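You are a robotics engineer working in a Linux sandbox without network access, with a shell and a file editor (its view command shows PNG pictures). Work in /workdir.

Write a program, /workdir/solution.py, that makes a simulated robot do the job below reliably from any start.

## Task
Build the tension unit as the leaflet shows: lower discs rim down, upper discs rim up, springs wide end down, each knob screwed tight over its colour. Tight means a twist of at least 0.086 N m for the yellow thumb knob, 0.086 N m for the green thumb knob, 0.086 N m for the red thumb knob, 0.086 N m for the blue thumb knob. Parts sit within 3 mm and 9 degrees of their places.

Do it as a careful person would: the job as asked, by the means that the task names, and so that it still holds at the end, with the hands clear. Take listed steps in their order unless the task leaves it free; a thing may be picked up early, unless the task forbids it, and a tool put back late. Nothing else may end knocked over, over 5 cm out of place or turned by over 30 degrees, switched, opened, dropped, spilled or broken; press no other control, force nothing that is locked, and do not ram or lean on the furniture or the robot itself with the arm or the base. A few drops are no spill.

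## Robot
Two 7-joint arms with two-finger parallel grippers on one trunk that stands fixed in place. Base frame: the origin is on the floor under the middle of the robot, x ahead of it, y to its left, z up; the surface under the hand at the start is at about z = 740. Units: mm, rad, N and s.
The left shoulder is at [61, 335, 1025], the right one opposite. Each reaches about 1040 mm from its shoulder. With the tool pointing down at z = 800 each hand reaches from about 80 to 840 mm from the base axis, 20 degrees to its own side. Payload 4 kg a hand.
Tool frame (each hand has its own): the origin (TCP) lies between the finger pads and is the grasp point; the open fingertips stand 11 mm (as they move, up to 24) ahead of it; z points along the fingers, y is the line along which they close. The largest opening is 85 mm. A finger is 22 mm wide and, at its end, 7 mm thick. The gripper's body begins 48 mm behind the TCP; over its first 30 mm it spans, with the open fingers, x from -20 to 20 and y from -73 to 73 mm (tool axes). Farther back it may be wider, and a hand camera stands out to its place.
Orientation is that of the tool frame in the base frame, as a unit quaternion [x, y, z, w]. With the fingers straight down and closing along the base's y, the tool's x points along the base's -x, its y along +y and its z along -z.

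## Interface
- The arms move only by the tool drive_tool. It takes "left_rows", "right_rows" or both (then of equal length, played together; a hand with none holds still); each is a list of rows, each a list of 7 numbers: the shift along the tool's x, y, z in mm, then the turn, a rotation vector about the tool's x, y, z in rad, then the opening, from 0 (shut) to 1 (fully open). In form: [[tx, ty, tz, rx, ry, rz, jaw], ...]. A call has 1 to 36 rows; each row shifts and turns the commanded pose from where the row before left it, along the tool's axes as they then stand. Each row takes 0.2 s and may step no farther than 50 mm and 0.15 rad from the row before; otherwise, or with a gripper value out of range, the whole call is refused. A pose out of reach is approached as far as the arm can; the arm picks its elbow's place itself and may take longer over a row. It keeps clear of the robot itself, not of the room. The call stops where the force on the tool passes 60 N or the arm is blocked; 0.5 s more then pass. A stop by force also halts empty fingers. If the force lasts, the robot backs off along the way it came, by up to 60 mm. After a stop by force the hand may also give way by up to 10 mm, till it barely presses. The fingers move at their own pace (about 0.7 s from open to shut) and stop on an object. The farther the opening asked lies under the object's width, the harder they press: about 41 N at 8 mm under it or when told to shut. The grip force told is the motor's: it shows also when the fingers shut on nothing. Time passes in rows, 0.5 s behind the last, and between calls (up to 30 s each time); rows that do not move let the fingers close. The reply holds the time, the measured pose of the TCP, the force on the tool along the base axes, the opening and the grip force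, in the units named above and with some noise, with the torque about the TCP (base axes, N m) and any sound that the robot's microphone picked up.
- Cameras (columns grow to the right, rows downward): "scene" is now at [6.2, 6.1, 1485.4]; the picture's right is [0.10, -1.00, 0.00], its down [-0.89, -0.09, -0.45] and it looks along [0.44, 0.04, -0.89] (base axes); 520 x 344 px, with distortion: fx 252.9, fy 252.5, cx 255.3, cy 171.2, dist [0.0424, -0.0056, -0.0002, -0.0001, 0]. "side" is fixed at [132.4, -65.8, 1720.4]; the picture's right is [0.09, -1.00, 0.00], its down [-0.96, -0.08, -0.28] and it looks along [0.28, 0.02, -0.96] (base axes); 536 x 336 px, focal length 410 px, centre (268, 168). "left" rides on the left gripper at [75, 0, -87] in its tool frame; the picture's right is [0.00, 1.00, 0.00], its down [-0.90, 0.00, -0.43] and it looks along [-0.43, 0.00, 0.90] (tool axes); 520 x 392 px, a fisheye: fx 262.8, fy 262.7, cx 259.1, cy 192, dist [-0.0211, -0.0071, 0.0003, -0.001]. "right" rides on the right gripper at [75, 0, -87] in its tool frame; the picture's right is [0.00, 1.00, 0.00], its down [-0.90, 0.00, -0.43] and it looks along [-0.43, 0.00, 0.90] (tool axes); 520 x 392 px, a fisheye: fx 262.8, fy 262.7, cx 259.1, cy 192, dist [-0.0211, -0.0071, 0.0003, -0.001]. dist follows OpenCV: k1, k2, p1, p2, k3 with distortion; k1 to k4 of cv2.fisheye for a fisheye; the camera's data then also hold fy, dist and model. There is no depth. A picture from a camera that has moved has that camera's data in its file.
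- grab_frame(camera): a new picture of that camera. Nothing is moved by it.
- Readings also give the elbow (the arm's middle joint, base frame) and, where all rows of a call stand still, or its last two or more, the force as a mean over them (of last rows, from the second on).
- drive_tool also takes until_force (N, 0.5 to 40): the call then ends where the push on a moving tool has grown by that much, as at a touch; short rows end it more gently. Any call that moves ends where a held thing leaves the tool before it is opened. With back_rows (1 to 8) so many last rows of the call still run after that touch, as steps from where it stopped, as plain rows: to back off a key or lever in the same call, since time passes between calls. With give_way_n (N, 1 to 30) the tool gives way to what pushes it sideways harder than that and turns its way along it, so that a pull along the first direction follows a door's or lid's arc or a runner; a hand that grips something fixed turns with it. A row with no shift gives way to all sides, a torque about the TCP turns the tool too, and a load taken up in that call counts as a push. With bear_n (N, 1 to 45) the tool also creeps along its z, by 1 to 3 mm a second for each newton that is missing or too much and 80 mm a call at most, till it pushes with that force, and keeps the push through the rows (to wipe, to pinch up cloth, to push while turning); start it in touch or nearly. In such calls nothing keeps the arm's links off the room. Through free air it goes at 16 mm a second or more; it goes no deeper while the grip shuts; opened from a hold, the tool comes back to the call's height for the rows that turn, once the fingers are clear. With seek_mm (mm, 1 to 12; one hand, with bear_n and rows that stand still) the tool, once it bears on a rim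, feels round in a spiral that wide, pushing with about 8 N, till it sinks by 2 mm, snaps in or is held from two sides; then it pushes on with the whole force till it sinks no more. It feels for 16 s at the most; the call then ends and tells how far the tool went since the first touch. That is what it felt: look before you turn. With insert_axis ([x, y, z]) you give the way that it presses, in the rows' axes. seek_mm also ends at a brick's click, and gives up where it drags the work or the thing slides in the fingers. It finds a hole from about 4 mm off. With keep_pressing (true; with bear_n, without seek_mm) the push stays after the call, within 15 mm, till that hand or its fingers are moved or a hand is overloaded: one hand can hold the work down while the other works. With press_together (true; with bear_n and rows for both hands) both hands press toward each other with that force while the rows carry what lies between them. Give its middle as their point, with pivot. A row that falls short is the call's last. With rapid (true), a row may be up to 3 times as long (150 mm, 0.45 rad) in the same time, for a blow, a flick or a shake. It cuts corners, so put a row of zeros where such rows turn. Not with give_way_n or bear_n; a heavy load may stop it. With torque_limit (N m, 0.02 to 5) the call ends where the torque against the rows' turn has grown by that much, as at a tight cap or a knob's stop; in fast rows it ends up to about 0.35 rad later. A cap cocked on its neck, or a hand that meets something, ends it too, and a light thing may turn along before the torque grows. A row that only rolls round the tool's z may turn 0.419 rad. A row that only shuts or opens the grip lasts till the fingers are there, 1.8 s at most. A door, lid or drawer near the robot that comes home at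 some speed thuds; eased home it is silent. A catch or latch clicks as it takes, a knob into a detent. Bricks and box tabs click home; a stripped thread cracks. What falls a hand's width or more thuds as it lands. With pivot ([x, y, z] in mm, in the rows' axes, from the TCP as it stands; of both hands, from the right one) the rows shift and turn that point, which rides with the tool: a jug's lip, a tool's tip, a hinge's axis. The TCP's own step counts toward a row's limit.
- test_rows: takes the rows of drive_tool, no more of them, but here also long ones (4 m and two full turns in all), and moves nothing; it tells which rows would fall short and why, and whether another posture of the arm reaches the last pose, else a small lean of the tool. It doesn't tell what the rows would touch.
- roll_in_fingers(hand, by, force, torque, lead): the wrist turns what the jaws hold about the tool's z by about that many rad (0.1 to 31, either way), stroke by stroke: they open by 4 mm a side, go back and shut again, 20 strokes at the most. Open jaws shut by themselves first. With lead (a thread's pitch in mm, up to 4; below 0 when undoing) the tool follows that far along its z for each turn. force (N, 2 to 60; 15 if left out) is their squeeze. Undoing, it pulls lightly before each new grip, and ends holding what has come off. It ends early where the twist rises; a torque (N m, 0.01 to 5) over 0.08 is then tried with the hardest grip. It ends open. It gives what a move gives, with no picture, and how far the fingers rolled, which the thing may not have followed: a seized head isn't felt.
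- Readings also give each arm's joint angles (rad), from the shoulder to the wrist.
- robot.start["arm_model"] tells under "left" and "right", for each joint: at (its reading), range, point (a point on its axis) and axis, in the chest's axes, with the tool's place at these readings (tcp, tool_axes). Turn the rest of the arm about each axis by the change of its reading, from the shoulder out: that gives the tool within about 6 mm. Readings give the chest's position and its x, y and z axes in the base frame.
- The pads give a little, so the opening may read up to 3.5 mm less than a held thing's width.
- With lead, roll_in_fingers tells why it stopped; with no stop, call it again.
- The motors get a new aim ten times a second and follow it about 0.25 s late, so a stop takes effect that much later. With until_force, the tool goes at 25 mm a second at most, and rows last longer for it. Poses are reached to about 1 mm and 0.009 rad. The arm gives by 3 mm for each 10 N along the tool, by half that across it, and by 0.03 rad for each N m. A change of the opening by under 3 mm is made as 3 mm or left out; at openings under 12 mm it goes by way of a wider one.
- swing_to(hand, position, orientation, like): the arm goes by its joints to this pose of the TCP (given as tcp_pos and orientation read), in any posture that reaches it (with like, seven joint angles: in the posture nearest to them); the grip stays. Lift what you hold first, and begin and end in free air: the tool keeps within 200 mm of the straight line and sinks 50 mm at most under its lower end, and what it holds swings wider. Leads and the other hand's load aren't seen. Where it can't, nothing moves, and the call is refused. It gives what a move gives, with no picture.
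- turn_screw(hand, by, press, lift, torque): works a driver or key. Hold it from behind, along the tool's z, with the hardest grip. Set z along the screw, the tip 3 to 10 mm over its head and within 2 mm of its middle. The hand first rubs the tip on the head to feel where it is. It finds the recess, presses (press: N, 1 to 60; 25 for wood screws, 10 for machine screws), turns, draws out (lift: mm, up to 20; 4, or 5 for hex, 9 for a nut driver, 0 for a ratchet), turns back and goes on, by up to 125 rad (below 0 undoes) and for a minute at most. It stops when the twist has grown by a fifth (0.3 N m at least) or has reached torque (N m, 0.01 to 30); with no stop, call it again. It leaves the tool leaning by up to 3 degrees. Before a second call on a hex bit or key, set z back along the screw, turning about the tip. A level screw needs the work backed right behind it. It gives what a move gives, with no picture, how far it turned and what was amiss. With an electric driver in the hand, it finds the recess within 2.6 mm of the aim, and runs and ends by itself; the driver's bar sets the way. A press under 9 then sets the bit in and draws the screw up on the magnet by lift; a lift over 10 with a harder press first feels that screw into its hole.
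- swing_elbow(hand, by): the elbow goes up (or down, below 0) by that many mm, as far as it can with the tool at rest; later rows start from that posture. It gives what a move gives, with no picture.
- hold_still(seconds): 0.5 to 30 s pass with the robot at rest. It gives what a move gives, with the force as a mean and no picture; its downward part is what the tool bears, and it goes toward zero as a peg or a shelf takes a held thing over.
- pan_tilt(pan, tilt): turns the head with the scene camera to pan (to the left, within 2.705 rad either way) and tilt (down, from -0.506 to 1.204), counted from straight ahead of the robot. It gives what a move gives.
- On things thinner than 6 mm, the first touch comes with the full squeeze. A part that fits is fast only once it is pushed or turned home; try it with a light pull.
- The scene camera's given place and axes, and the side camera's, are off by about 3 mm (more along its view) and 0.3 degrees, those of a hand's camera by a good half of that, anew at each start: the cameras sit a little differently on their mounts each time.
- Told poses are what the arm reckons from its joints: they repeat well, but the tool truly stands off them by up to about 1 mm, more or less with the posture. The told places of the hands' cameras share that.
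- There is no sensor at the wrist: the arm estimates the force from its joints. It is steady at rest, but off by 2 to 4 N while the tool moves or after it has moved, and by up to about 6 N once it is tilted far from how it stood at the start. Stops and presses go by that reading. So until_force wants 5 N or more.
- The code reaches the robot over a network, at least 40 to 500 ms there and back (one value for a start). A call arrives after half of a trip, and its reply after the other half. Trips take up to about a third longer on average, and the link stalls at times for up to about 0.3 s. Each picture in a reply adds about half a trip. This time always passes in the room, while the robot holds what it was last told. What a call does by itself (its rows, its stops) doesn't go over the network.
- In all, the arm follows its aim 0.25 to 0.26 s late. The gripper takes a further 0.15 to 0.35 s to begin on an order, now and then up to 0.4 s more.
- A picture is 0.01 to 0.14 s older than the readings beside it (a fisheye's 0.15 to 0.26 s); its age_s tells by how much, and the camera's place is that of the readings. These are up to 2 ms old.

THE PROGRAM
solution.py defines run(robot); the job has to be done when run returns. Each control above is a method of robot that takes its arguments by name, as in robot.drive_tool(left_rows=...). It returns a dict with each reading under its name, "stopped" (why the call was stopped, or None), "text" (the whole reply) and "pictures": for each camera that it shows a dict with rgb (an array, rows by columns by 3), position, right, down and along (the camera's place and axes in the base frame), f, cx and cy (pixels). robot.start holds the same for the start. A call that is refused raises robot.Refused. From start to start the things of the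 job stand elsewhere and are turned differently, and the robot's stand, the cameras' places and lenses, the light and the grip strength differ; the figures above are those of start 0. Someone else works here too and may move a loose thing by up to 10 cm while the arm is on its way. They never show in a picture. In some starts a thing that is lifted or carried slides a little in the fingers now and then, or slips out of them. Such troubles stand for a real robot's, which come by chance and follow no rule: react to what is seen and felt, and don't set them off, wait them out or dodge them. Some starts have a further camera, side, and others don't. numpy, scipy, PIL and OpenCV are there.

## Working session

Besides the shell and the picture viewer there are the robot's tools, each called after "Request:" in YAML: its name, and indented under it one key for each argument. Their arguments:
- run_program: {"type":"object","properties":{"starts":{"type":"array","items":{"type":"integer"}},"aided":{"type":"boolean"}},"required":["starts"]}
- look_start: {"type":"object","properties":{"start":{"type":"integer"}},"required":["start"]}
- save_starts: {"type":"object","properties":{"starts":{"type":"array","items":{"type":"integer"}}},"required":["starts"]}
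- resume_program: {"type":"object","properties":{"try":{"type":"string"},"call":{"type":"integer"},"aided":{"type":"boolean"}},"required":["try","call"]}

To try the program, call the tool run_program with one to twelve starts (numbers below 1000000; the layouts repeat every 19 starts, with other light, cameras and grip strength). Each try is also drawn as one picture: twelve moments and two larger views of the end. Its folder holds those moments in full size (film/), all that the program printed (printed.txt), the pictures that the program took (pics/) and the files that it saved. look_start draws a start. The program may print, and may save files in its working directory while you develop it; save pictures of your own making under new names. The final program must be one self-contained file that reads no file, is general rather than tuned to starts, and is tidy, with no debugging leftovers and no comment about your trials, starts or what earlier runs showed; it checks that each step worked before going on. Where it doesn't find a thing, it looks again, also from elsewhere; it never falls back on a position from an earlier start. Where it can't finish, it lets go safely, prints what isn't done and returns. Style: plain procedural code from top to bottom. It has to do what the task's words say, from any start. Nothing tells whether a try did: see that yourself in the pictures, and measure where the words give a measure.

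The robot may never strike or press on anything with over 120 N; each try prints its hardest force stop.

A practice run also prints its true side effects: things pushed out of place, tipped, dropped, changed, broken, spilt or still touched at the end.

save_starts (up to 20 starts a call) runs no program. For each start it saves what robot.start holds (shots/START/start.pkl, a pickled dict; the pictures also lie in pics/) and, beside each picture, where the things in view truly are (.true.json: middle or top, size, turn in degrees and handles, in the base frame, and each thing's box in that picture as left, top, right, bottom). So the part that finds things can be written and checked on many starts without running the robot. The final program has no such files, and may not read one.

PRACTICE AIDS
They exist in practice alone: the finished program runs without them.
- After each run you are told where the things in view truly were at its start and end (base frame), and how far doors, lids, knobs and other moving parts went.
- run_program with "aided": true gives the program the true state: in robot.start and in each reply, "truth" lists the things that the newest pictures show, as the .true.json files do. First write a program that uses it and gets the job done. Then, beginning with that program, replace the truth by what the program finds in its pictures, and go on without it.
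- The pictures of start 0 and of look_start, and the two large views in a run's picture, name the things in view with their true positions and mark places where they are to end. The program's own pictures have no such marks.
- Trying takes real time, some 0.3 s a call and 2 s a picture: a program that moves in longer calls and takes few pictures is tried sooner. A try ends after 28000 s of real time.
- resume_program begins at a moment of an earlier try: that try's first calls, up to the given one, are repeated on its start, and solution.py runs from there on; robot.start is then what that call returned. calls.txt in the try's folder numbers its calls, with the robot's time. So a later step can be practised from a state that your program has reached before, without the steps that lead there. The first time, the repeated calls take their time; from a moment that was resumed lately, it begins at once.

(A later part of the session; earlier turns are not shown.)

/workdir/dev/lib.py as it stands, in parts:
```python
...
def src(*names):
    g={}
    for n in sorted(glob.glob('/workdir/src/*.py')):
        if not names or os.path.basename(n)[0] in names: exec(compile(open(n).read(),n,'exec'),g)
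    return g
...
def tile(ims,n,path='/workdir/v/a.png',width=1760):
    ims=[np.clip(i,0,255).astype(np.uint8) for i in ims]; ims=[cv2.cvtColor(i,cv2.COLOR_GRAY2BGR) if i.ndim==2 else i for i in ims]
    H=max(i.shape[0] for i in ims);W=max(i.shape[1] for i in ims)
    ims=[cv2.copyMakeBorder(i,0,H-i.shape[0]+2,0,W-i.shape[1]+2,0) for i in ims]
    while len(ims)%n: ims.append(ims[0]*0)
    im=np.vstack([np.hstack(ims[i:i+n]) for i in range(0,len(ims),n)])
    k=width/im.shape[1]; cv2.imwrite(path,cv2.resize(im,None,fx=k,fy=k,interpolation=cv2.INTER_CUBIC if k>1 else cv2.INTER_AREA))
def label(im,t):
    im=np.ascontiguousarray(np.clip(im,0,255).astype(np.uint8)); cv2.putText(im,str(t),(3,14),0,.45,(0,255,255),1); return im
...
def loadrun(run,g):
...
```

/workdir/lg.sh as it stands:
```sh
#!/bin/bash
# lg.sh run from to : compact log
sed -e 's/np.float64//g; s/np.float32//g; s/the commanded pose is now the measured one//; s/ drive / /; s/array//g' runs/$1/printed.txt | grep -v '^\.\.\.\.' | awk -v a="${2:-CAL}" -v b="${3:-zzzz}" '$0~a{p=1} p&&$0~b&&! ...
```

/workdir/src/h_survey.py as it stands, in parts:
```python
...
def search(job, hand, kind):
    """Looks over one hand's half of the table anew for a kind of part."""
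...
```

```bash
cd /workdir; f(){ sed -n "$2" runs/016_start$1/printed.txt | sed -e 's/np.float64//g; s/the commanded pose is now the measured one//; s/array//g' | grep -v "pic \|hook" | cut -c1-${3:-185}; echo ......; }; f 13 '140,155p'; f 6 '372,400p'; f 8 '353,380p'
```

```text
   hands [(10.5, 'left', True), (27.2, 'right', True)]
   #73 t=128.5 drive l n=12  [469.8, 286.3, 854.7] yaw -0.014 z(-0.002 -0.002) op 36.4 g 0.0 F [-0.9, -0.5, 1.2] Tz 0.0 q7 2.419 
   near (([-2.,  2.,  0.]), 0.92)
   #75 t=129.9 drive l n=3  [404.0, 287.2, 854.9] yaw -0.014 z(0.000 0.000) op 36.4 g 0.0 F [-0.8, -0.1, -0.7] Tz -0.08 q7 2.361 
   near (([-2.,  2.,  0.]), 0.92)
   costs [(6.3, 1.0, 760)]
   rim -0.28408813 6.0 760.0174647357796
   fit disc [401.41 288.56 761.82] [0. 0. 1.] misfit 0.017 moved [-0.48 -0.25  2.19]
   plan namespace(cost=(5.591734490289296), pose=([401.41, 288.56, 779.82,   1.42,   0.  ,   0.  ]), pitch=(0.0), offset=([ 0.,  0., 18.]), direct=True)
   #77 t=134.0 drive l n=15  [401.4, 288.1, 801.8] yaw 1.422 z(0.000 0.003) op 36.4 g 0.1 F [-0.3, 1.6, -1.5] Tz 0.03 q7 1.127 
   #78 t=135.6 drive l n=5 {'until_force': 12} [401.8, 289.0, 779.3] yaw 1.421 z(0.000 0.003) op 36.4 g 0.1 F [-0.4, 0.5, 0.8] Tz 0.04 q7 1.087 
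   #79 t=136.8 drive l n=1  [400.6, 289.0, 784.3] yaw 1.421 z(0.006 0.002) op 8.3 g 5.9 F [-1.6, -0.1, 1.1] Tz -0.06 q7 1.091 
MISSED
   #80 t=139.0 drive l n=1  [402.0, 288.6, 784.6] yaw 1.421 z(0.007 0.004) op 35.9 g 0.0 F [-1.4, 2.0, -1.1] Tz -0.05 q7 1.093 
......
STEP green knob
   hands [(8.9, 'left', True), (18.9, 'right', True)]
   #210 t=521.4 drive l n=28  [343.6, 241.6, 856.2] yaw -0.225 z(-0.080 0.021) op 37.6 g 0.0 F [-1.5, 0.5, -2.1] Tz 0.02 q7 2.864 
   near (([-2.,  2.,  0.]), 0.94)
   #212 t=522.8 drive l n=3  [279.3, 256.1, 855.4] yaw -0.225 z(-0.075 0.014) op 37.6 g 0.0 F [0.2, -1.0, -2.7] Tz 0.01 q7 2.875 
   near (([-6.,  0.,  0.]), 0.95)
   costs [(5.0, 1.0, 751), (18.8, -1.0, 748), (31.5, -0.21, 752), (32.5, -0.17, 752), (36.8, -0.2, 752)]
   fit green [273.31 257.9  750.96] [0. 0. 1.] misfit 0.012 moved [ 0.87  2.13 -1.63]
   plan namespace(cost=(3.6868916998934047), pose=([274.67, 257.6 , 768.4 ,  -0.22,  -0.08,   0.02]), pitch=(-0.08), offset=([-0. ,  0. , 17.5]), direct=True)
   #214 t=524.9 drive l n=4  [274.5, 257.9, 797.6] yaw -0.224 z(-0.081 0.015) op 37.6 g 0.1 F [-0.8, -0.3, -1.3] Tz -0.05 q7 2.716 
   #215 t=526.7 drive l n=6 {'until_force': 12} [274.8, 257.8, 768.1] yaw -0.227 z(-0.079 0.017) op 37.6 g 0.1 F [-0.4, 0.4, 0.4] Tz 0.14 q7 2.649 
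   #216 t=528.0 drive l n=1  [274.8, 257.8, 768.2] yaw -0.219 z(-0.077 0.014) op 0.0 g 27.5 F [-0.2, 0.3, 0.0] Tz 0.08 q7 2.646 
MISSED
   #217 t=529.6 drive l n=1  [274.9, 257.8, 768.2] yaw -0.219 z(-0.077 0.014) op 38.0 g 0.0 F [-0.3, 0.2, 0.1] Tz 0.1 q7 2.646 
   hands [(8.8, 'left', True), (18.3, 'right', True)]
   #218 t=531.7 drive l n=6  [338.1, 243.3, 855.7] yaw -0.219 z(-0.079 0.017) op 38.0 g 0.1 F [-2.0, -0.1, 0.4] Tz -0.09 q7 2.812 
   near (([72.  , -6.  ,  1.63]), 0.95)
   hands [(6.4, 'left', True), (17.4, 'right', True)]
   #220 t=533.4 drive l n=3  [409.6, 242.2, 854.5] yaw -0.154 z(0.000 0.002) op 38.0 g 0.0 F [-0.9, 0.2, -0.7] Tz 0.03 q7 2.793 
   near (([-2.,  0.,  0.]), 0.94)
   #222 t=534.8 drive l n=3  [345.7, 252.3, 854.5] yaw -0.154 z(0.002 0.002) op 38.0 g 0.0 F [-0.6, -2.0, -1.8] Tz -0.09 q7 2.773 
   near (([-2., -2.,  0.]), 0.95)
   costs [(3.8, 1.0, 749), (20.8, -0.99, 748), (31.0, -0.18, 751), (39.8, -0.16, 751), (41.2, -0.18, 751)]
   fit green [345.28 250.7  749.45] [0. 0. 1.] misfit 0.009 moved [ 1.97  0.8  -3.15]
......
   hands [(17.5, 'left', True), (75.3, 'right', False)]
   #193 t=352.5 drive r n=21  [290.6, -590.5, 1010.7] yaw -1.443 z(-0.005 -0.003) op 22.8 g 0.1 F [2.3, -0.9, 0.9] Tz -0.06 q7 2.428 
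   #194 t=356.8 drive l n=18  [656.1, 118.5, 853.7] yaw -0.321 z(-0.001 0.004) op 38.4 g 0.0 F [-1.9, -0.1, -2.6] Tz 0.08 q7 2.841 
   near (([-2.,  2.,  0.]), 0.94)
   #196 t=358.5 drive l n=3  [636.6, 61.2, 853.7] yaw -0.319 z(-0.002 0.002) op 38.4 g 0.0 F [-1.1, -0.1, -0.7] Tz -0.02 q7 2.754 
   near (([-2.,  2.,  0.]), 0.94)
   costs [(4.1, 1.0, 749), (19.4, -1.0, 747), (23.9, -0.14, 750), (32.1, -0.13, 751), (33.6, -0.14, 751)]
   fit yellow [636.38  62.51 749.29] [0. 0. 1.] misfit 0.010 moved [ 2.   -0.72 -2.82]
   plan namespace(cost=(3.5544787801804754), pose=([636.38,  62.51, 766.79,  -0.32,   0.  ,   0.  ]), pitch=(0.0), offset=([ 0. ,  0. , 17.5]), direct=True)
   #198 t=361.1 drive l n=4  [636.3, 62.6, 796.5] yaw -0.319 z(-0.002 0.002) op 38.4 g 0.1 F [-0.9, -0.8, -1.1] Tz 0.24 q7 2.73 
   #199 t=363.1 drive l n=6 {'until_force': 12} [636.4, 62.6, 766.5] yaw -0.319 z(-0.004 0.003) op 38.4 g 0.0 F [-1.0, 0.5, -0.4] Tz -0.04 q7 2.719 
   #200 t=364.6 drive l n=1  [636.3, 62.7, 766.5] yaw -0.319 z(0.001 -0.006) op 0.0 g 16.2 F [-0.4, 0.7, -0.6] Tz 0.08 q7 2.719 
MISSED
   #201 t=366.1 drive l n=1  [636.3, 62.7, 766.4] yaw -0.319 z(0.001 -0.006) op 38.0 g 0.2 F [-0.4, 0.7, -0.6] Tz 0.09 q7 2.719 
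   hands [(16.3, 'left', True), (81.3, 'right', False)]
   #202 t=368.3 drive l n=6  [654.8, 120.2, 853.3] yaw -0.319 z(0.001 -0.008) op 38.0 g 0.0 F [-1.3, -1.0, -0.4] Tz 0.07 q7 2.841 
   near (([-30.  ,  80.  ,   2.82]), 0.94)
   hands [(12.0, 'left', True), (80.1, 'right', False)]
   #204 t=370.2 drive l n=2  [669.6, 128.4, 853.8] yaw -0.216 z(-0.002 0.002) op 38.0 g 0.1 F [-1.8, 0.1, -1.1] Tz 0.07 q7 2.78 
   near (([0., 0., 0.]), 0.94)
   #206 t=371.9 drive l n=3  [606.0, 142.9, 854.0] yaw -0.216 z(0.000 0.002) op 38.0 g 0.0 F [-1.2, 0.8, -0.6] Tz -0.01 q7 2.688 
   near (([-2.,  2.,  0.]), 0.95)
   costs [(5.1, 1.0, 750), (19.8, -1.0, 748), (34.0, -0.19, 751), (36.3, -0.17, 751), (38.6, -0.2, 751)]
......
```

```bash
cd /workdir; for s in 1 2 3 5 6 8 9 10 11 12 13 15; do echo -n "$s: "; grep "fit disc" runs/016_start$s/printed.txt | awk '{gsub(/[\[\]]/," "); printf "%s%.0f ", ($8>0?"d":"u"), $5}'; echo -n " | spr "; grep "fit spring" runs/016_start$s/printed.txt | awk '{gsub(/[\[\]]/," "); printf "%.0f(%.1f) ", $5,$8}'; echo -n " | knob "; grep -E "fit (yellow|green|red|blue)" runs/016_start$s/printed.txt | awk '{gsub(/[\[\]]/," "); printf "%.0f(%.1f) ", $5,$8}'; echo; done
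```

```text
1: d758 d759 d760 d758 u764 u765 u762 d748 d748  | spr  | knob 
2: d759 d760 d759 d758 u764 u764 u764 u766  | spr 755(1.0) 757(1.0) 757(1.0) 757(1.0)  | knob 755(1.0) 749(1.0) 749(1.0) 756(1.0) 
3: d760 d760 d763 d758 u766 u765 u766 u763 u766 u765 d758 u762 u763 u764 u760  | spr 757(1.0) 757(1.0) 756(1.0) 757(1.0)  | knob 758(1.0) 748(1.0) 749(1.0) 758(1.0) 
5: d759 d758 d758 d759 u764 u765 u764 u766  | spr 757(1.0) 757(1.0) 757(1.0) 758(1.0)  | knob 758(1.0) 749(1.0) 749(1.0) 758(1.0) 
6: d760 d759 d758 d759 u764 u765 u764 u766  | spr 757(1.0) 757(1.0) 757(1.0) 746(-0.1) 758(1.0)  | knob 750(1.0) 751(1.0) 749(1.0) 751(1.0) 759(1.0) 
8: d759 d759 d757 u765 d761 u762 u766 u765 u760  | spr 757(1.0) 757(1.0) 757(1.0) 757(1.0)  | knob 749(1.0) 750(1.0) 749(1.0) 747(1.0) 750(1.0) 757(1.0) 
9: d759 d760 d759 d757 u763 u766 u762 u763  | spr 756(1.0) 757(1.0) 757(1.0) 757(1.0)  | knob 756(1.0) 749(1.0) 749(1.0) 758(1.0) 
10: d759 d758 d758 d758 u764 u763 u765 u761  | spr 757(1.0) 757(1.0) 757(1.0) 757(1.0)  | knob 750(1.0) 749(1.0) 749(1.0) 759(1.0) 
11: d759 d759 d759 u764 d760 u764 u763 d767 d770 u741 u759 u763  | spr  | knob 
12: d758 d757 d759 d759 u765 d765 u765 u765 u766  | spr 757(1.0) 757(1.0) 756(1.0) 757(1.0)  | knob 758(1.0) 749(1.0) 749(1.0) 757(1.0) 
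13: d760 d760 d759 d762 u764 u763 u766 u760 d758 u764 u765 u766 u764  | spr 757(1.0) 757(1.0) 758(1.0) 757(1.0)  | knob 757(1.0) 750(1.0) 750(1.0) 758(1.0) 
15: d759 d758 d759 d758 u764 u765 u763 d749 d748 d744  | spr  | knob 
```

```bash
cd /workdir; grep -n -E "STEP|fit disc|rim |LOST|MISSED|near None|hands" runs/016_start11/printed.txt | sed -e 's/np.float64//g' | sed -n '24,70p' | cut -c1-130; grep -n -B8 "fit disc" runs/016_start12/printed.txt | grep -E "rim|fit disc|pic" | sed -n '17,32p' | cut -c1-130
```

```text
178:   rim 0.18880081 -1.5 765.6091538073551
179:   fit disc [344.43 338.48 763.81] [-0. -0. -1.] misfit 0.052 moved [ 2.11 -1.53  4.72]
185:LOST [465.   217.   852.1   -0.02  -0.     0.  ]
189:   hands [(248.9, 'left', True), (258.2, 'right', True)]
192:   near None
193:   hands [(10.1, 'left', True), (44.3, 'right', True)]
201:   rim 0.09059119 0.5 764.820236129089
202:   fit disc [391.24 360.82 763.02] [-0. -0. -1.] misfit 0.063 moved [ 1.44 -1.63  3.93]
212:STEP upper disc at green
213:   hands [(13.1, 'left', True), (50.5, 'right', True)]
221:   rim -0.11385393 1.0 765.4123502088678
222:   fit disc [437.76 382.94 767.21] [0. 0. 1.] misfit 0.056 moved [ 1.96 -1.52  8.12]
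223:   hands [(17.7, 'left', True)]
231:   rim -0.097099185 0.5 767.7927372364366
232:   fit disc [484.36 405.11 769.59] [0. 0. 1.] misfit 0.059 moved [ 0.56 -3.34 10.5 ]
233:   hands [(273.8, 'left', False), (284.8, 'right', False)]
240:   hands [(15.0, 'left', True), (32.6, 'right', True)]
244:   hands [(8.4, 'left', True), (22.3, 'right', True)]
252:   rim 0.23436499 -4.0 743.0149553597872
253:   fit disc [409.29 228.23 741.21] [-0. -0. -1.] misfit 0.011 moved [  5.53  -0.7  -17.88]
259:LOST [466.   165.9  843.6   -0.01   0.     0.  ]
263:   hands [(413.2, 'left', True), (422.5, 'right', True)]
266:   near None
267:   hands [(31.0, 'left', True), (50.4, 'right', True)]
270:   near None
271:   hands [(19.3, 'left', True), (50.4, 'right', True)]
279:   rim 0.30301 -2.0 760.7080100693879
280:   fit disc [437.62 384.45 758.91] [-0. -0. -1.] misfit 0.086 moved [-0.14  1.52 -0.18]
290:STEP upper disc at red
291:   hands [(278.4, 'left', False), (283.7, 'right', False)]
295:   hands [(13.3, 'left', True), (30.4, 'right', True)]
298:   near None
307:   hands [(20.5, 'left', True)]
315:   rim 0.36968565 -2.5 764.6344612211525
316:   fit disc [482.8  407.54 762.83] [-0. -0. -1.] misfit 0.035 moved [-3.    1.09  3.74]
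326:STEP upper disc at blue
342:   hands [(43.0, 'left', True), (39.7, 'right', True)]
348:   near None
355:   hands [(43.0, 'left', True), (39.7, 'right', True)]
361:   near None
368:   hands [(43.0, 'left', True), (39.7, 'right', True)]
374:   near None
381:   hands [(43.0, 'left', True), (39.7, 'right', True)]
387:   near None
394:   hands [(43.0, 'left', True), (39.7, 'right', True)]
400:   near None
407:   hands [(43.0, 'left', True), (39.7, 'right', True)]
161-   #86 pic left t=None
164-   #88 pic left t=None
167-   rim 0.035778284 -1.5 767.13308040542
168:   fit disc [395.53 289.11 765.33] [-0. -0. -1.] misfit 0.082 moved [-0.75 -4.18  6.16]
184-   #100 pic left t=None
187-   #102 pic left t=None
190-   rim -0.25283146 1.0 762.8789199751332
191:   fit disc [447.88 296.59 764.68] [0. 0. 1.] misfit 0.087 moved [-0.4  -0.71  5.51]
194-   #104 pic left t=None
197-   #106 pic left t=None
200-   rim 0.1492281 0.0 767.104493472076
201:   fit disc [498.79 302.25 765.3 ] [-0. -0. -1.] misfit 0.070 moved [-1.49 -3.05  6.13]
217-   #118 pic left t=None
220-   #120 pic left t=None
223-   rim -0.09852123 -2.5 767.2924407559843
224:   fit disc [550.33 309.52 765.49] [-0. -0. -1.] misfit 0.049 moved [ 0.05 -3.77  6.32]
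```

```bash
cd /workdir/dev; cat > t41.py <<'E'
from lib import *
g=src()
ims=[]
for s in (2,3,8,11,12,13):
    E,cal=loadrun(f'016_start{s}',g)
    es=[e for e in E if e['tag']=='over' and 'disc' in e['step']]
    for e in (es+[es[-1]]*8)[:8]:
        im=cv2.imread(e['file'])[160:270,205:315]
        ims.append(label(cv2.resize(im,None,fx=2,fy=2,interpolation=cv2.INTER_CUBIC),f"{s} {e['step'][:3]} {e['call']}"))
tile(ims,8)
E
python t41.py
```

```text
(no output)
```

View /workdir/v/a.png

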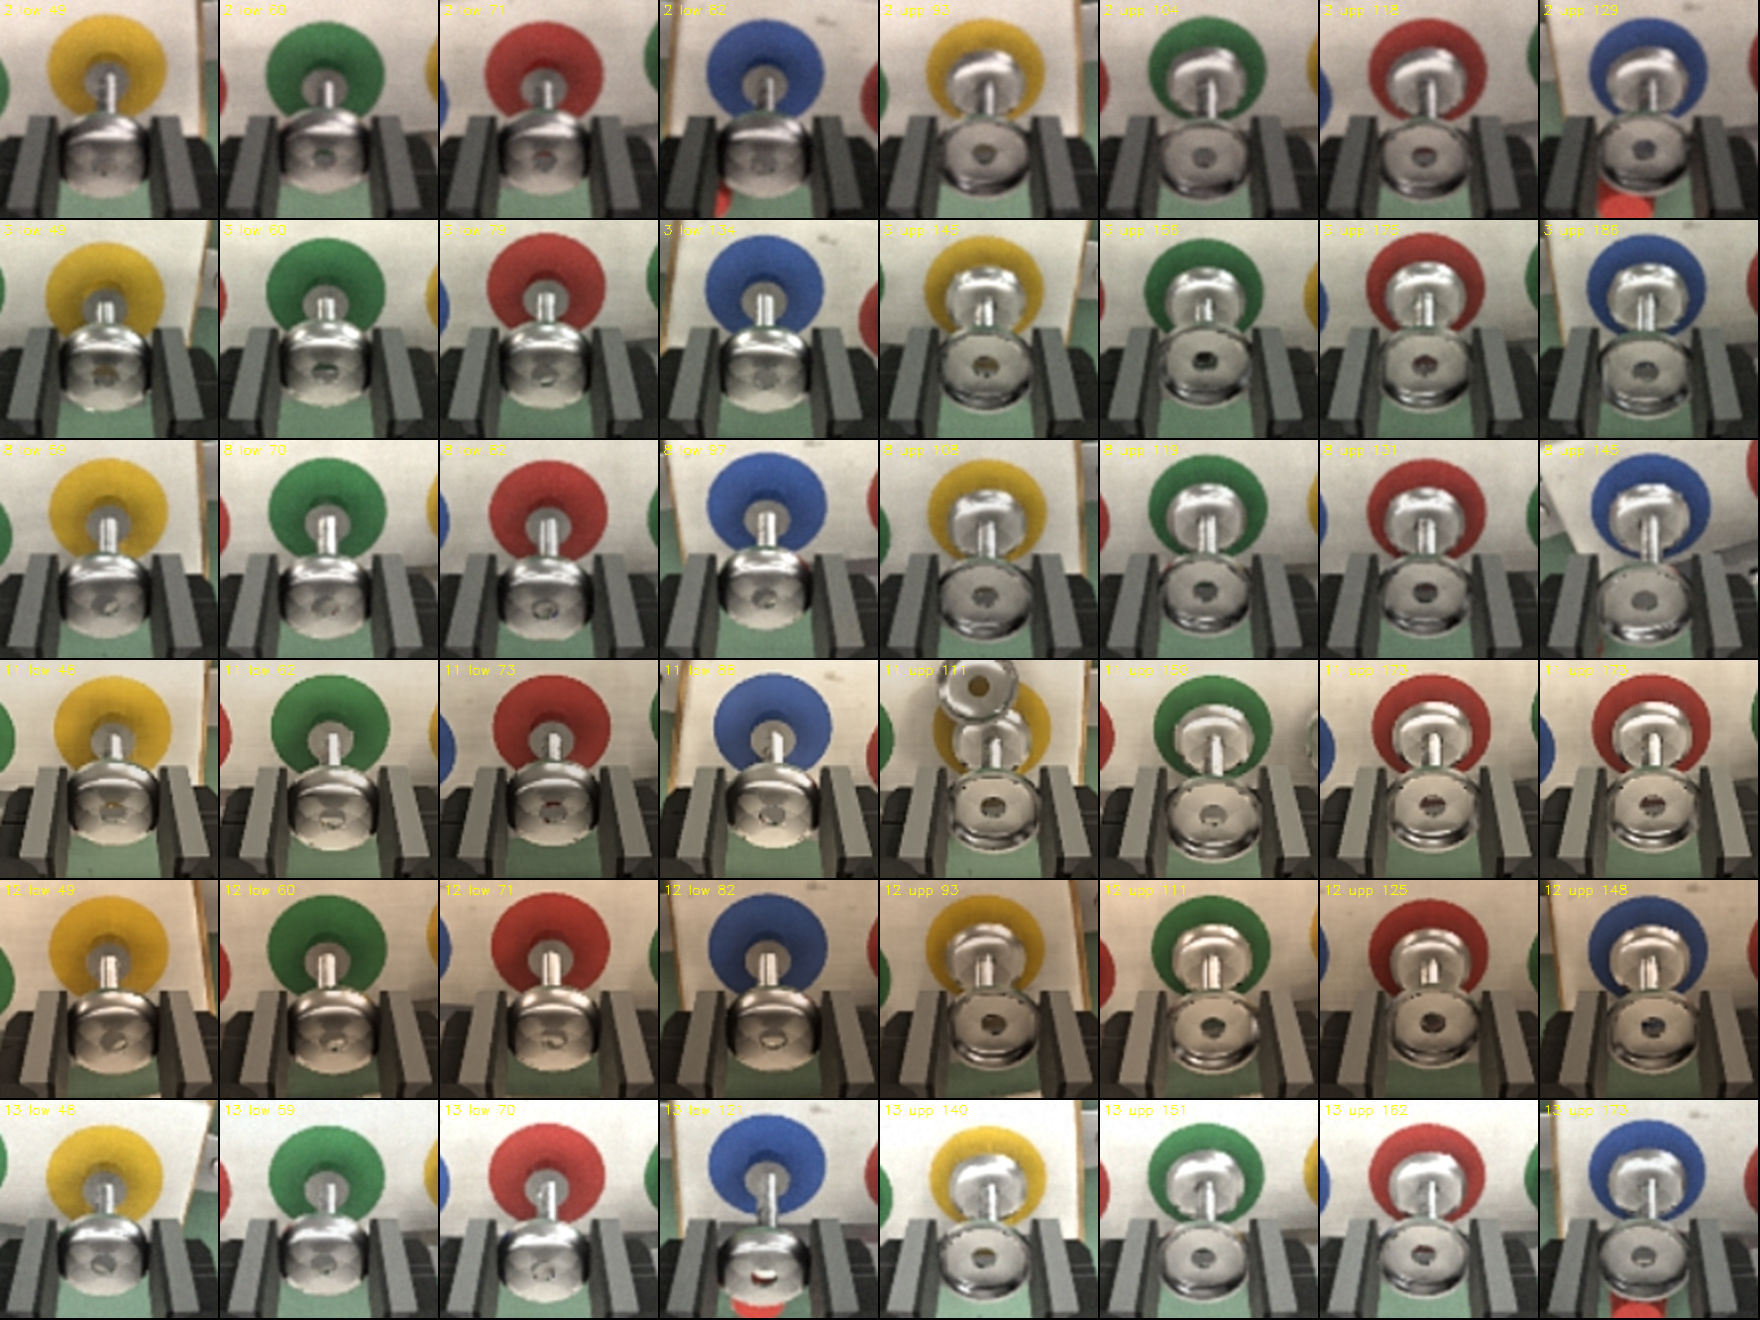

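```bash
cd /workdir/dev; cat > t42.py <<'E'
from lib import *
import re
def truth(s):
    out=[]
    for f in glob.glob(f'/workdir/shots/{s%19}/pics/*.true.json'):
        d=json.load(open(f)); d=d if isinstance(d,list) else d['things']
        out+=[t for t in d if t['name']=='tension disc']
    return out
rows=[]
for run in sorted(glob.glob('/workdir/runs/01[56]_*')):
    s=int(run.split('start')[1]); T=truth(s); rim=None
    for l in open(run+'/printed.txt'):
        if l.startswith('   rim'): rim=[float(v) for v in l.split()[1:]]
        if l.startswith('   fit disc'):
            p=np.array([float(v) for v in re.findall(r'-?\d+\.?\d*',l)[:3]])
            t=min(T,key=lambda t:np.linalg.norm(t['centre'][:2]-p[:2]))
            if np.linalg.norm(t['centre'][:2]-p[:2])<18: rows.append((s,t['tilt']>90,*rim))
        if l.startswith('   plan') and rim: 
            m=re.search(r'pitch=np.float64\((\S+)\)',l); rows[-1]=rows[-1][:5]+(float(m[1]),); rim=None
for lab in (1,0):
    r=np.array([x[:5] for x in rows if x[1]==lab]); print('rim down' if lab else 'rim up',len(r))
    for k,n in ((2,'rim'),(3,'hub'),(4,'z')): print(' ',n,np.percentile(r[:,k],[0,5,25,50,75,95,100]))
    print('  hub-z',np.percentile(r[:,3]-r[:,4]+761,[0,5,25,50,75,95,100]))
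    print('  all',np.percentile(r[:,3]-r[:,4]+761-14*r[:,2],[0,5,25,50,75,95,100]))
print(sorted(round(x[5],2) for x in rows if len(x)>5 and abs(x[5])>.01))
E
python t42.py
```

```text
Traceback (most recent call last):
  File "/workdir/dev/t42.py", line 21, in <module>
    r=np.array([x[:5] for x in rows if x[1]==lab]); print('rim down' if lab else 'rim up',len(r))
ValueError: setting an array element with a sequence. The requested array has an inhomogeneous shape after 1 dimensions. The detected shape was (62,) + inhomogeneous part.
```

```bash
cd /workdir/dev; sed -i 's/01\[56\]_/016_/' t42.py; python t42.py
```

```text
rim down 50
  rim [-0.32 -0.3  -0.24 -0.21 -0.19 -0.13 -0.11]
  hub [3.  3.5 4.5 5.5 6.  6.5 6.5]
  z [755.08 755.55 756.43 757.05 757.65 759.01 760.73]
  hub-z [ 4.27  6.73  7.93  9.1  10.18 11.13 11.69]
  all [ 8.42  9.51 10.77 12.07 13.28 14.62 15.74]
rim up 61
  rim [-0.25 -0.1   0.19  0.29  0.36  0.54  0.86]
  hub [-5.  -4.5 -3.5 -3.  -2.   0.5  1. ]
  z [760.71 762.17 764.86 766.03 767.13 768.02 768.25]
  hub-z [-12.06 -11.02  -9.05  -7.63  -6.29  -3.38  -0.88]
  all [-20.09 -16.66 -13.37 -11.33  -9.48  -4.93   2.66]
[-0.04, 0.04, 0.04, 0.04, 0.08, 1.94, 1.94, 1.94, 2.04]
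```

```bash
cd /workdir; for s in 2 3 5 6 8 9 10 12 13; do grep "turns.* 2$" runs/016_start$s/printed.txt | awk '{printf "%.2f ", $2}'; echo -n "| "; done; echo; W=210 ./lg.sh 016_start9 "STEP green knob" "STEP" | grep -v "pic\|near\|costs" | tail -28; grep -h -A12 "fit spring.* 74[0-9]\." runs/016_start6/printed.txt | cut -c1-200 | grep -v "pic\|near" | head
```

```text
5.51 5.37 5.45 5.34 | 5.48 5.47 5.39 5.37 | 5.27 5.27 5.23 5.22 | 5.53 5.37 5.51 5.51 | 5.30 5.33 5.34 5.20 | 5.51 5.48 5.48 5.37 | 5.54 5.40 5.50 5.37 | 5.34 5.27 5.30 5.24 | 5.57 5.51 5.34 5.27 | 
   #212 t=537.7 l n=1  [322.1, 91.2, 766.6] yaw -0.628 z(-0.003 0.003) op 25.2 g 38.9 F [0.9, 0.5, 2.3] Tz 0.05 q7 2.553 
   #213 t=540.4 l n=10  [466.6, 216.8, 838.6] yaw -0.160 z(0.000 0.002) op 25.2 g 38.9 F [0.4, 0.6, -0.1] Tz 0.25 q7 2.779 
   hook over
   #215 t=541.4 l n=1  [466.8, 216.6, 834.7] yaw -0.160 z(0.002 0.002) op 25.2 g 38.8 F [0.0, 1.1, 1.8] Tz 0.02 q7 2.775 
   #216 t=546.2 l n=13  [466.7, 216.2, 835.0] yaw -1.267 z(-0.002 -0.003) op 25.2 g 38.9 F [2.0, 2.3, 0.1] Tz 0.04 q7 -1.234 
   #217 t=547.5 l n=3 {'until_force': 8} [466.5, 216.7, 829.6] yaw -1.270 z(-0.002 -0.003) op 25.2 g 39.3 F [0.7, 1.6, 1.9] Tz 0.07 q7 -1.223 ['stopped in row 3 (left hand): the force on the tool changed by as 
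   #218 t=548.6 l n=2 {'until_force': 8} [466.5, 216.7, 829.6] yaw -1.270 z(-0.002 -0.003) op 25.2 g 39.0 F [1.6, 1.1, 1.7] Tz 0.07 q7 -1.223 ['stopped in row 2 (left hand): the force on the tool changed by as 
   #219 t=549.5 l n=1  [466.5, 216.7, 829.6] yaw -1.270 z(-0.002 -0.003) op 25.2 g 38.6 F [1.2, 1.0, 3.5] Tz 0.08 q7 -1.223 
   #220 t=552.5 l n=9 {'torque_limit': 0.4} [466.5, 215.9, 829.0] yaw 1.389 z(0.003 -0.000) op 25.2 g 38.6 F [-2.5, 1.4, 3.7] Tz 0.11 q7 0.531 
   #221 t=553.7 l n=3  [466.6, 215.9, 829.0] yaw 1.391 z(-0.000 -0.003) op 25.2 g 39.0 F [0.1, -0.5, -9.6] Tz 0.15 q7 0.534 
   #222 t=554.5 l n=1  [466.6, 215.9, 829.0] yaw 1.391 z(-0.002 -0.001) op 25.2 g 38.3 F [-1.7, 0.7, -0.6] Tz 0.13 q7 0.536 
   #223 t=555.8 l n=1  [466.9, 216.7, 828.5] yaw 1.391 z(-0.000 -0.003) op 32.9 g 0.1 F [1.0, 1.5, 0.3] Tz 0.06 q7 0.538 
   #224 t=556.8 l n=2  [467.4, 216.7, 829.3] yaw 1.941 z(0.005 0.004) op 32.9 g 0.1 F [0.8, 0.4, 0.6] Tz 0.14 q7 0.202 
   #225 t=557.6 l n=1  [467.3, 216.7, 829.2] yaw 1.936 z(0.005 0.004) op 32.9 g 0.1 F [0.9, 0.4, 0.6] Tz 0.15 q7 0.206 
   #226 t=617.4 roll_ l n=0 {'by': 12.566370614359172, 'lead': 1.0, 'torque': 0.14} [466.3, 216.5, 827.7] yaw 1.936 z(0.005 0.007) op 37.7 g 0.1 F [0.4, 0.5, 0.4] Tz -0.13 q7 0.513 ['fingers rolled: 12.566', 's
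   turns 1.999941014892757 0
   #227 t=619.0 l n=2  [466.8, 216.6, 827.4] yaw 2.446 z(0.004 0.011) op 32.9 g 0.0 F [0.8, 1.1, 0.3] Tz 0.04 q7 0.115 
   #228 t=619.8 l n=1  [466.7, 216.6, 827.4] yaw 2.446 z(0.004 0.011) op 32.9 g 0.0 F [0.6, 1.2, 0.4] Tz 0.04 q7 0.115 
   #229 t=670.1 roll_ l n=0 {'by': 12.566370614359172, 'lead': 1.0, 'torque': 0.14} [466.4, 216.4, 825.8] yaw -0.707 z(0.002 -0.007) op 36.7 g 0.0 F [0.5, 0.5, 0.1] Tz 0.0 q7 2.766 ['fingers rolled: 12.566', 's
   turns 3.999882029785514 0
   #230 t=672.5 l n=7  [466.7, 215.7, 826.2] yaw 2.062 z(0.002 -0.004) op 32.9 g 0.0 F [0.9, -1.0, 1.2] Tz 0.03 q7 1.532 
   #231 t=673.3 l n=1  [466.7, 217.2, 825.4] yaw 2.059 z(0.000 0.004) op 32.9 g 0.0 F [0.9, 0.4, 1.9] Tz 0.12 q7 1.529 
   #232 t=727.6 roll_ l n=0 {'by': 12.566370614359172, 'lead': 1.0, 'torque': 0.14} [466.4, 216.1, 823.9] yaw 2.087 z(0.001 0.018) op 37.7 g 0.0 F [-0.4, 1.2, 2.3] Tz 0.05 q7 0.613 ['fingers rolled: 9.268', 'st
   turns 5.4749300423612 1
   #233 t=728.6 l n=2  [466.3, 216.0, 824.4] yaw 2.708 z(0.001 0.016) op 32.9 g 0.1 F [0.5, 1.4, 0.7] Tz 0.07 q7 0.368 
   #234 t=729.5 l n=1  [467.0, 217.3, 823.4] yaw 2.704 z(-0.002 -0.002) op 32.9 g 0.0 F [0.4, 0.3, 1.5] Tz 0.06 q7 0.398 
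   #235 t=742.1 roll_ l n=0 {'by': 12.566370614359172, 'lead': 1.0, 'torque': 0.14} [466.5, 216.2, 823.7] yaw 2.574 z(-0.001 -0.004) op 37.9 g 0.1 F [0.4, 0.5, 0.0] Tz 0.04 q7 0.49 ['fingers rolled: 0.035', 'st
   turns 5.480500465369417 2
   fit spring [ 274.23 -104.88  745.96] [ 0.97 -0.21 -0.11] misfit 0.663 moved [-0.21 -0.65 -6.63]
   hands [(10.3, 'left', True), (13.7, 'right', True)]
   #167 t=285.4 drive l n=3  [336.4, -66.0, 854.5] yaw -0.969 z(0.002 -0.001) op 27.0 g 0.0 F [-2.3, 0.1, -3.0] Tz -0.18 q7 2.374 
   hands [(15.2, 'left', True), (18.7, 'right', True)]
   #169 t=291.7 drive l n=25  [323.4, 60.0, 855.2] yaw 1.697 z(-0.002 0.001) op 27.0 g 0.0 F [0.1, 1.7, -0.6] Tz 0.02 q7 0.232 
   #171 t=293.1 drive l n=3  [330.2, -5.0, 854.7] yaw 1.695 z(-0.001 0.001) op 27.0 g 0.1 F [-0.8, -0.3, -1.0] Tz 0.0 q7 0.141 
   costs [(2.0, 0.99, 758), (11.4, -1.0, 756), (19.2, 0.01, 756), (22.4, -0.1, 754), (30.9, -0.11, 754)]
```

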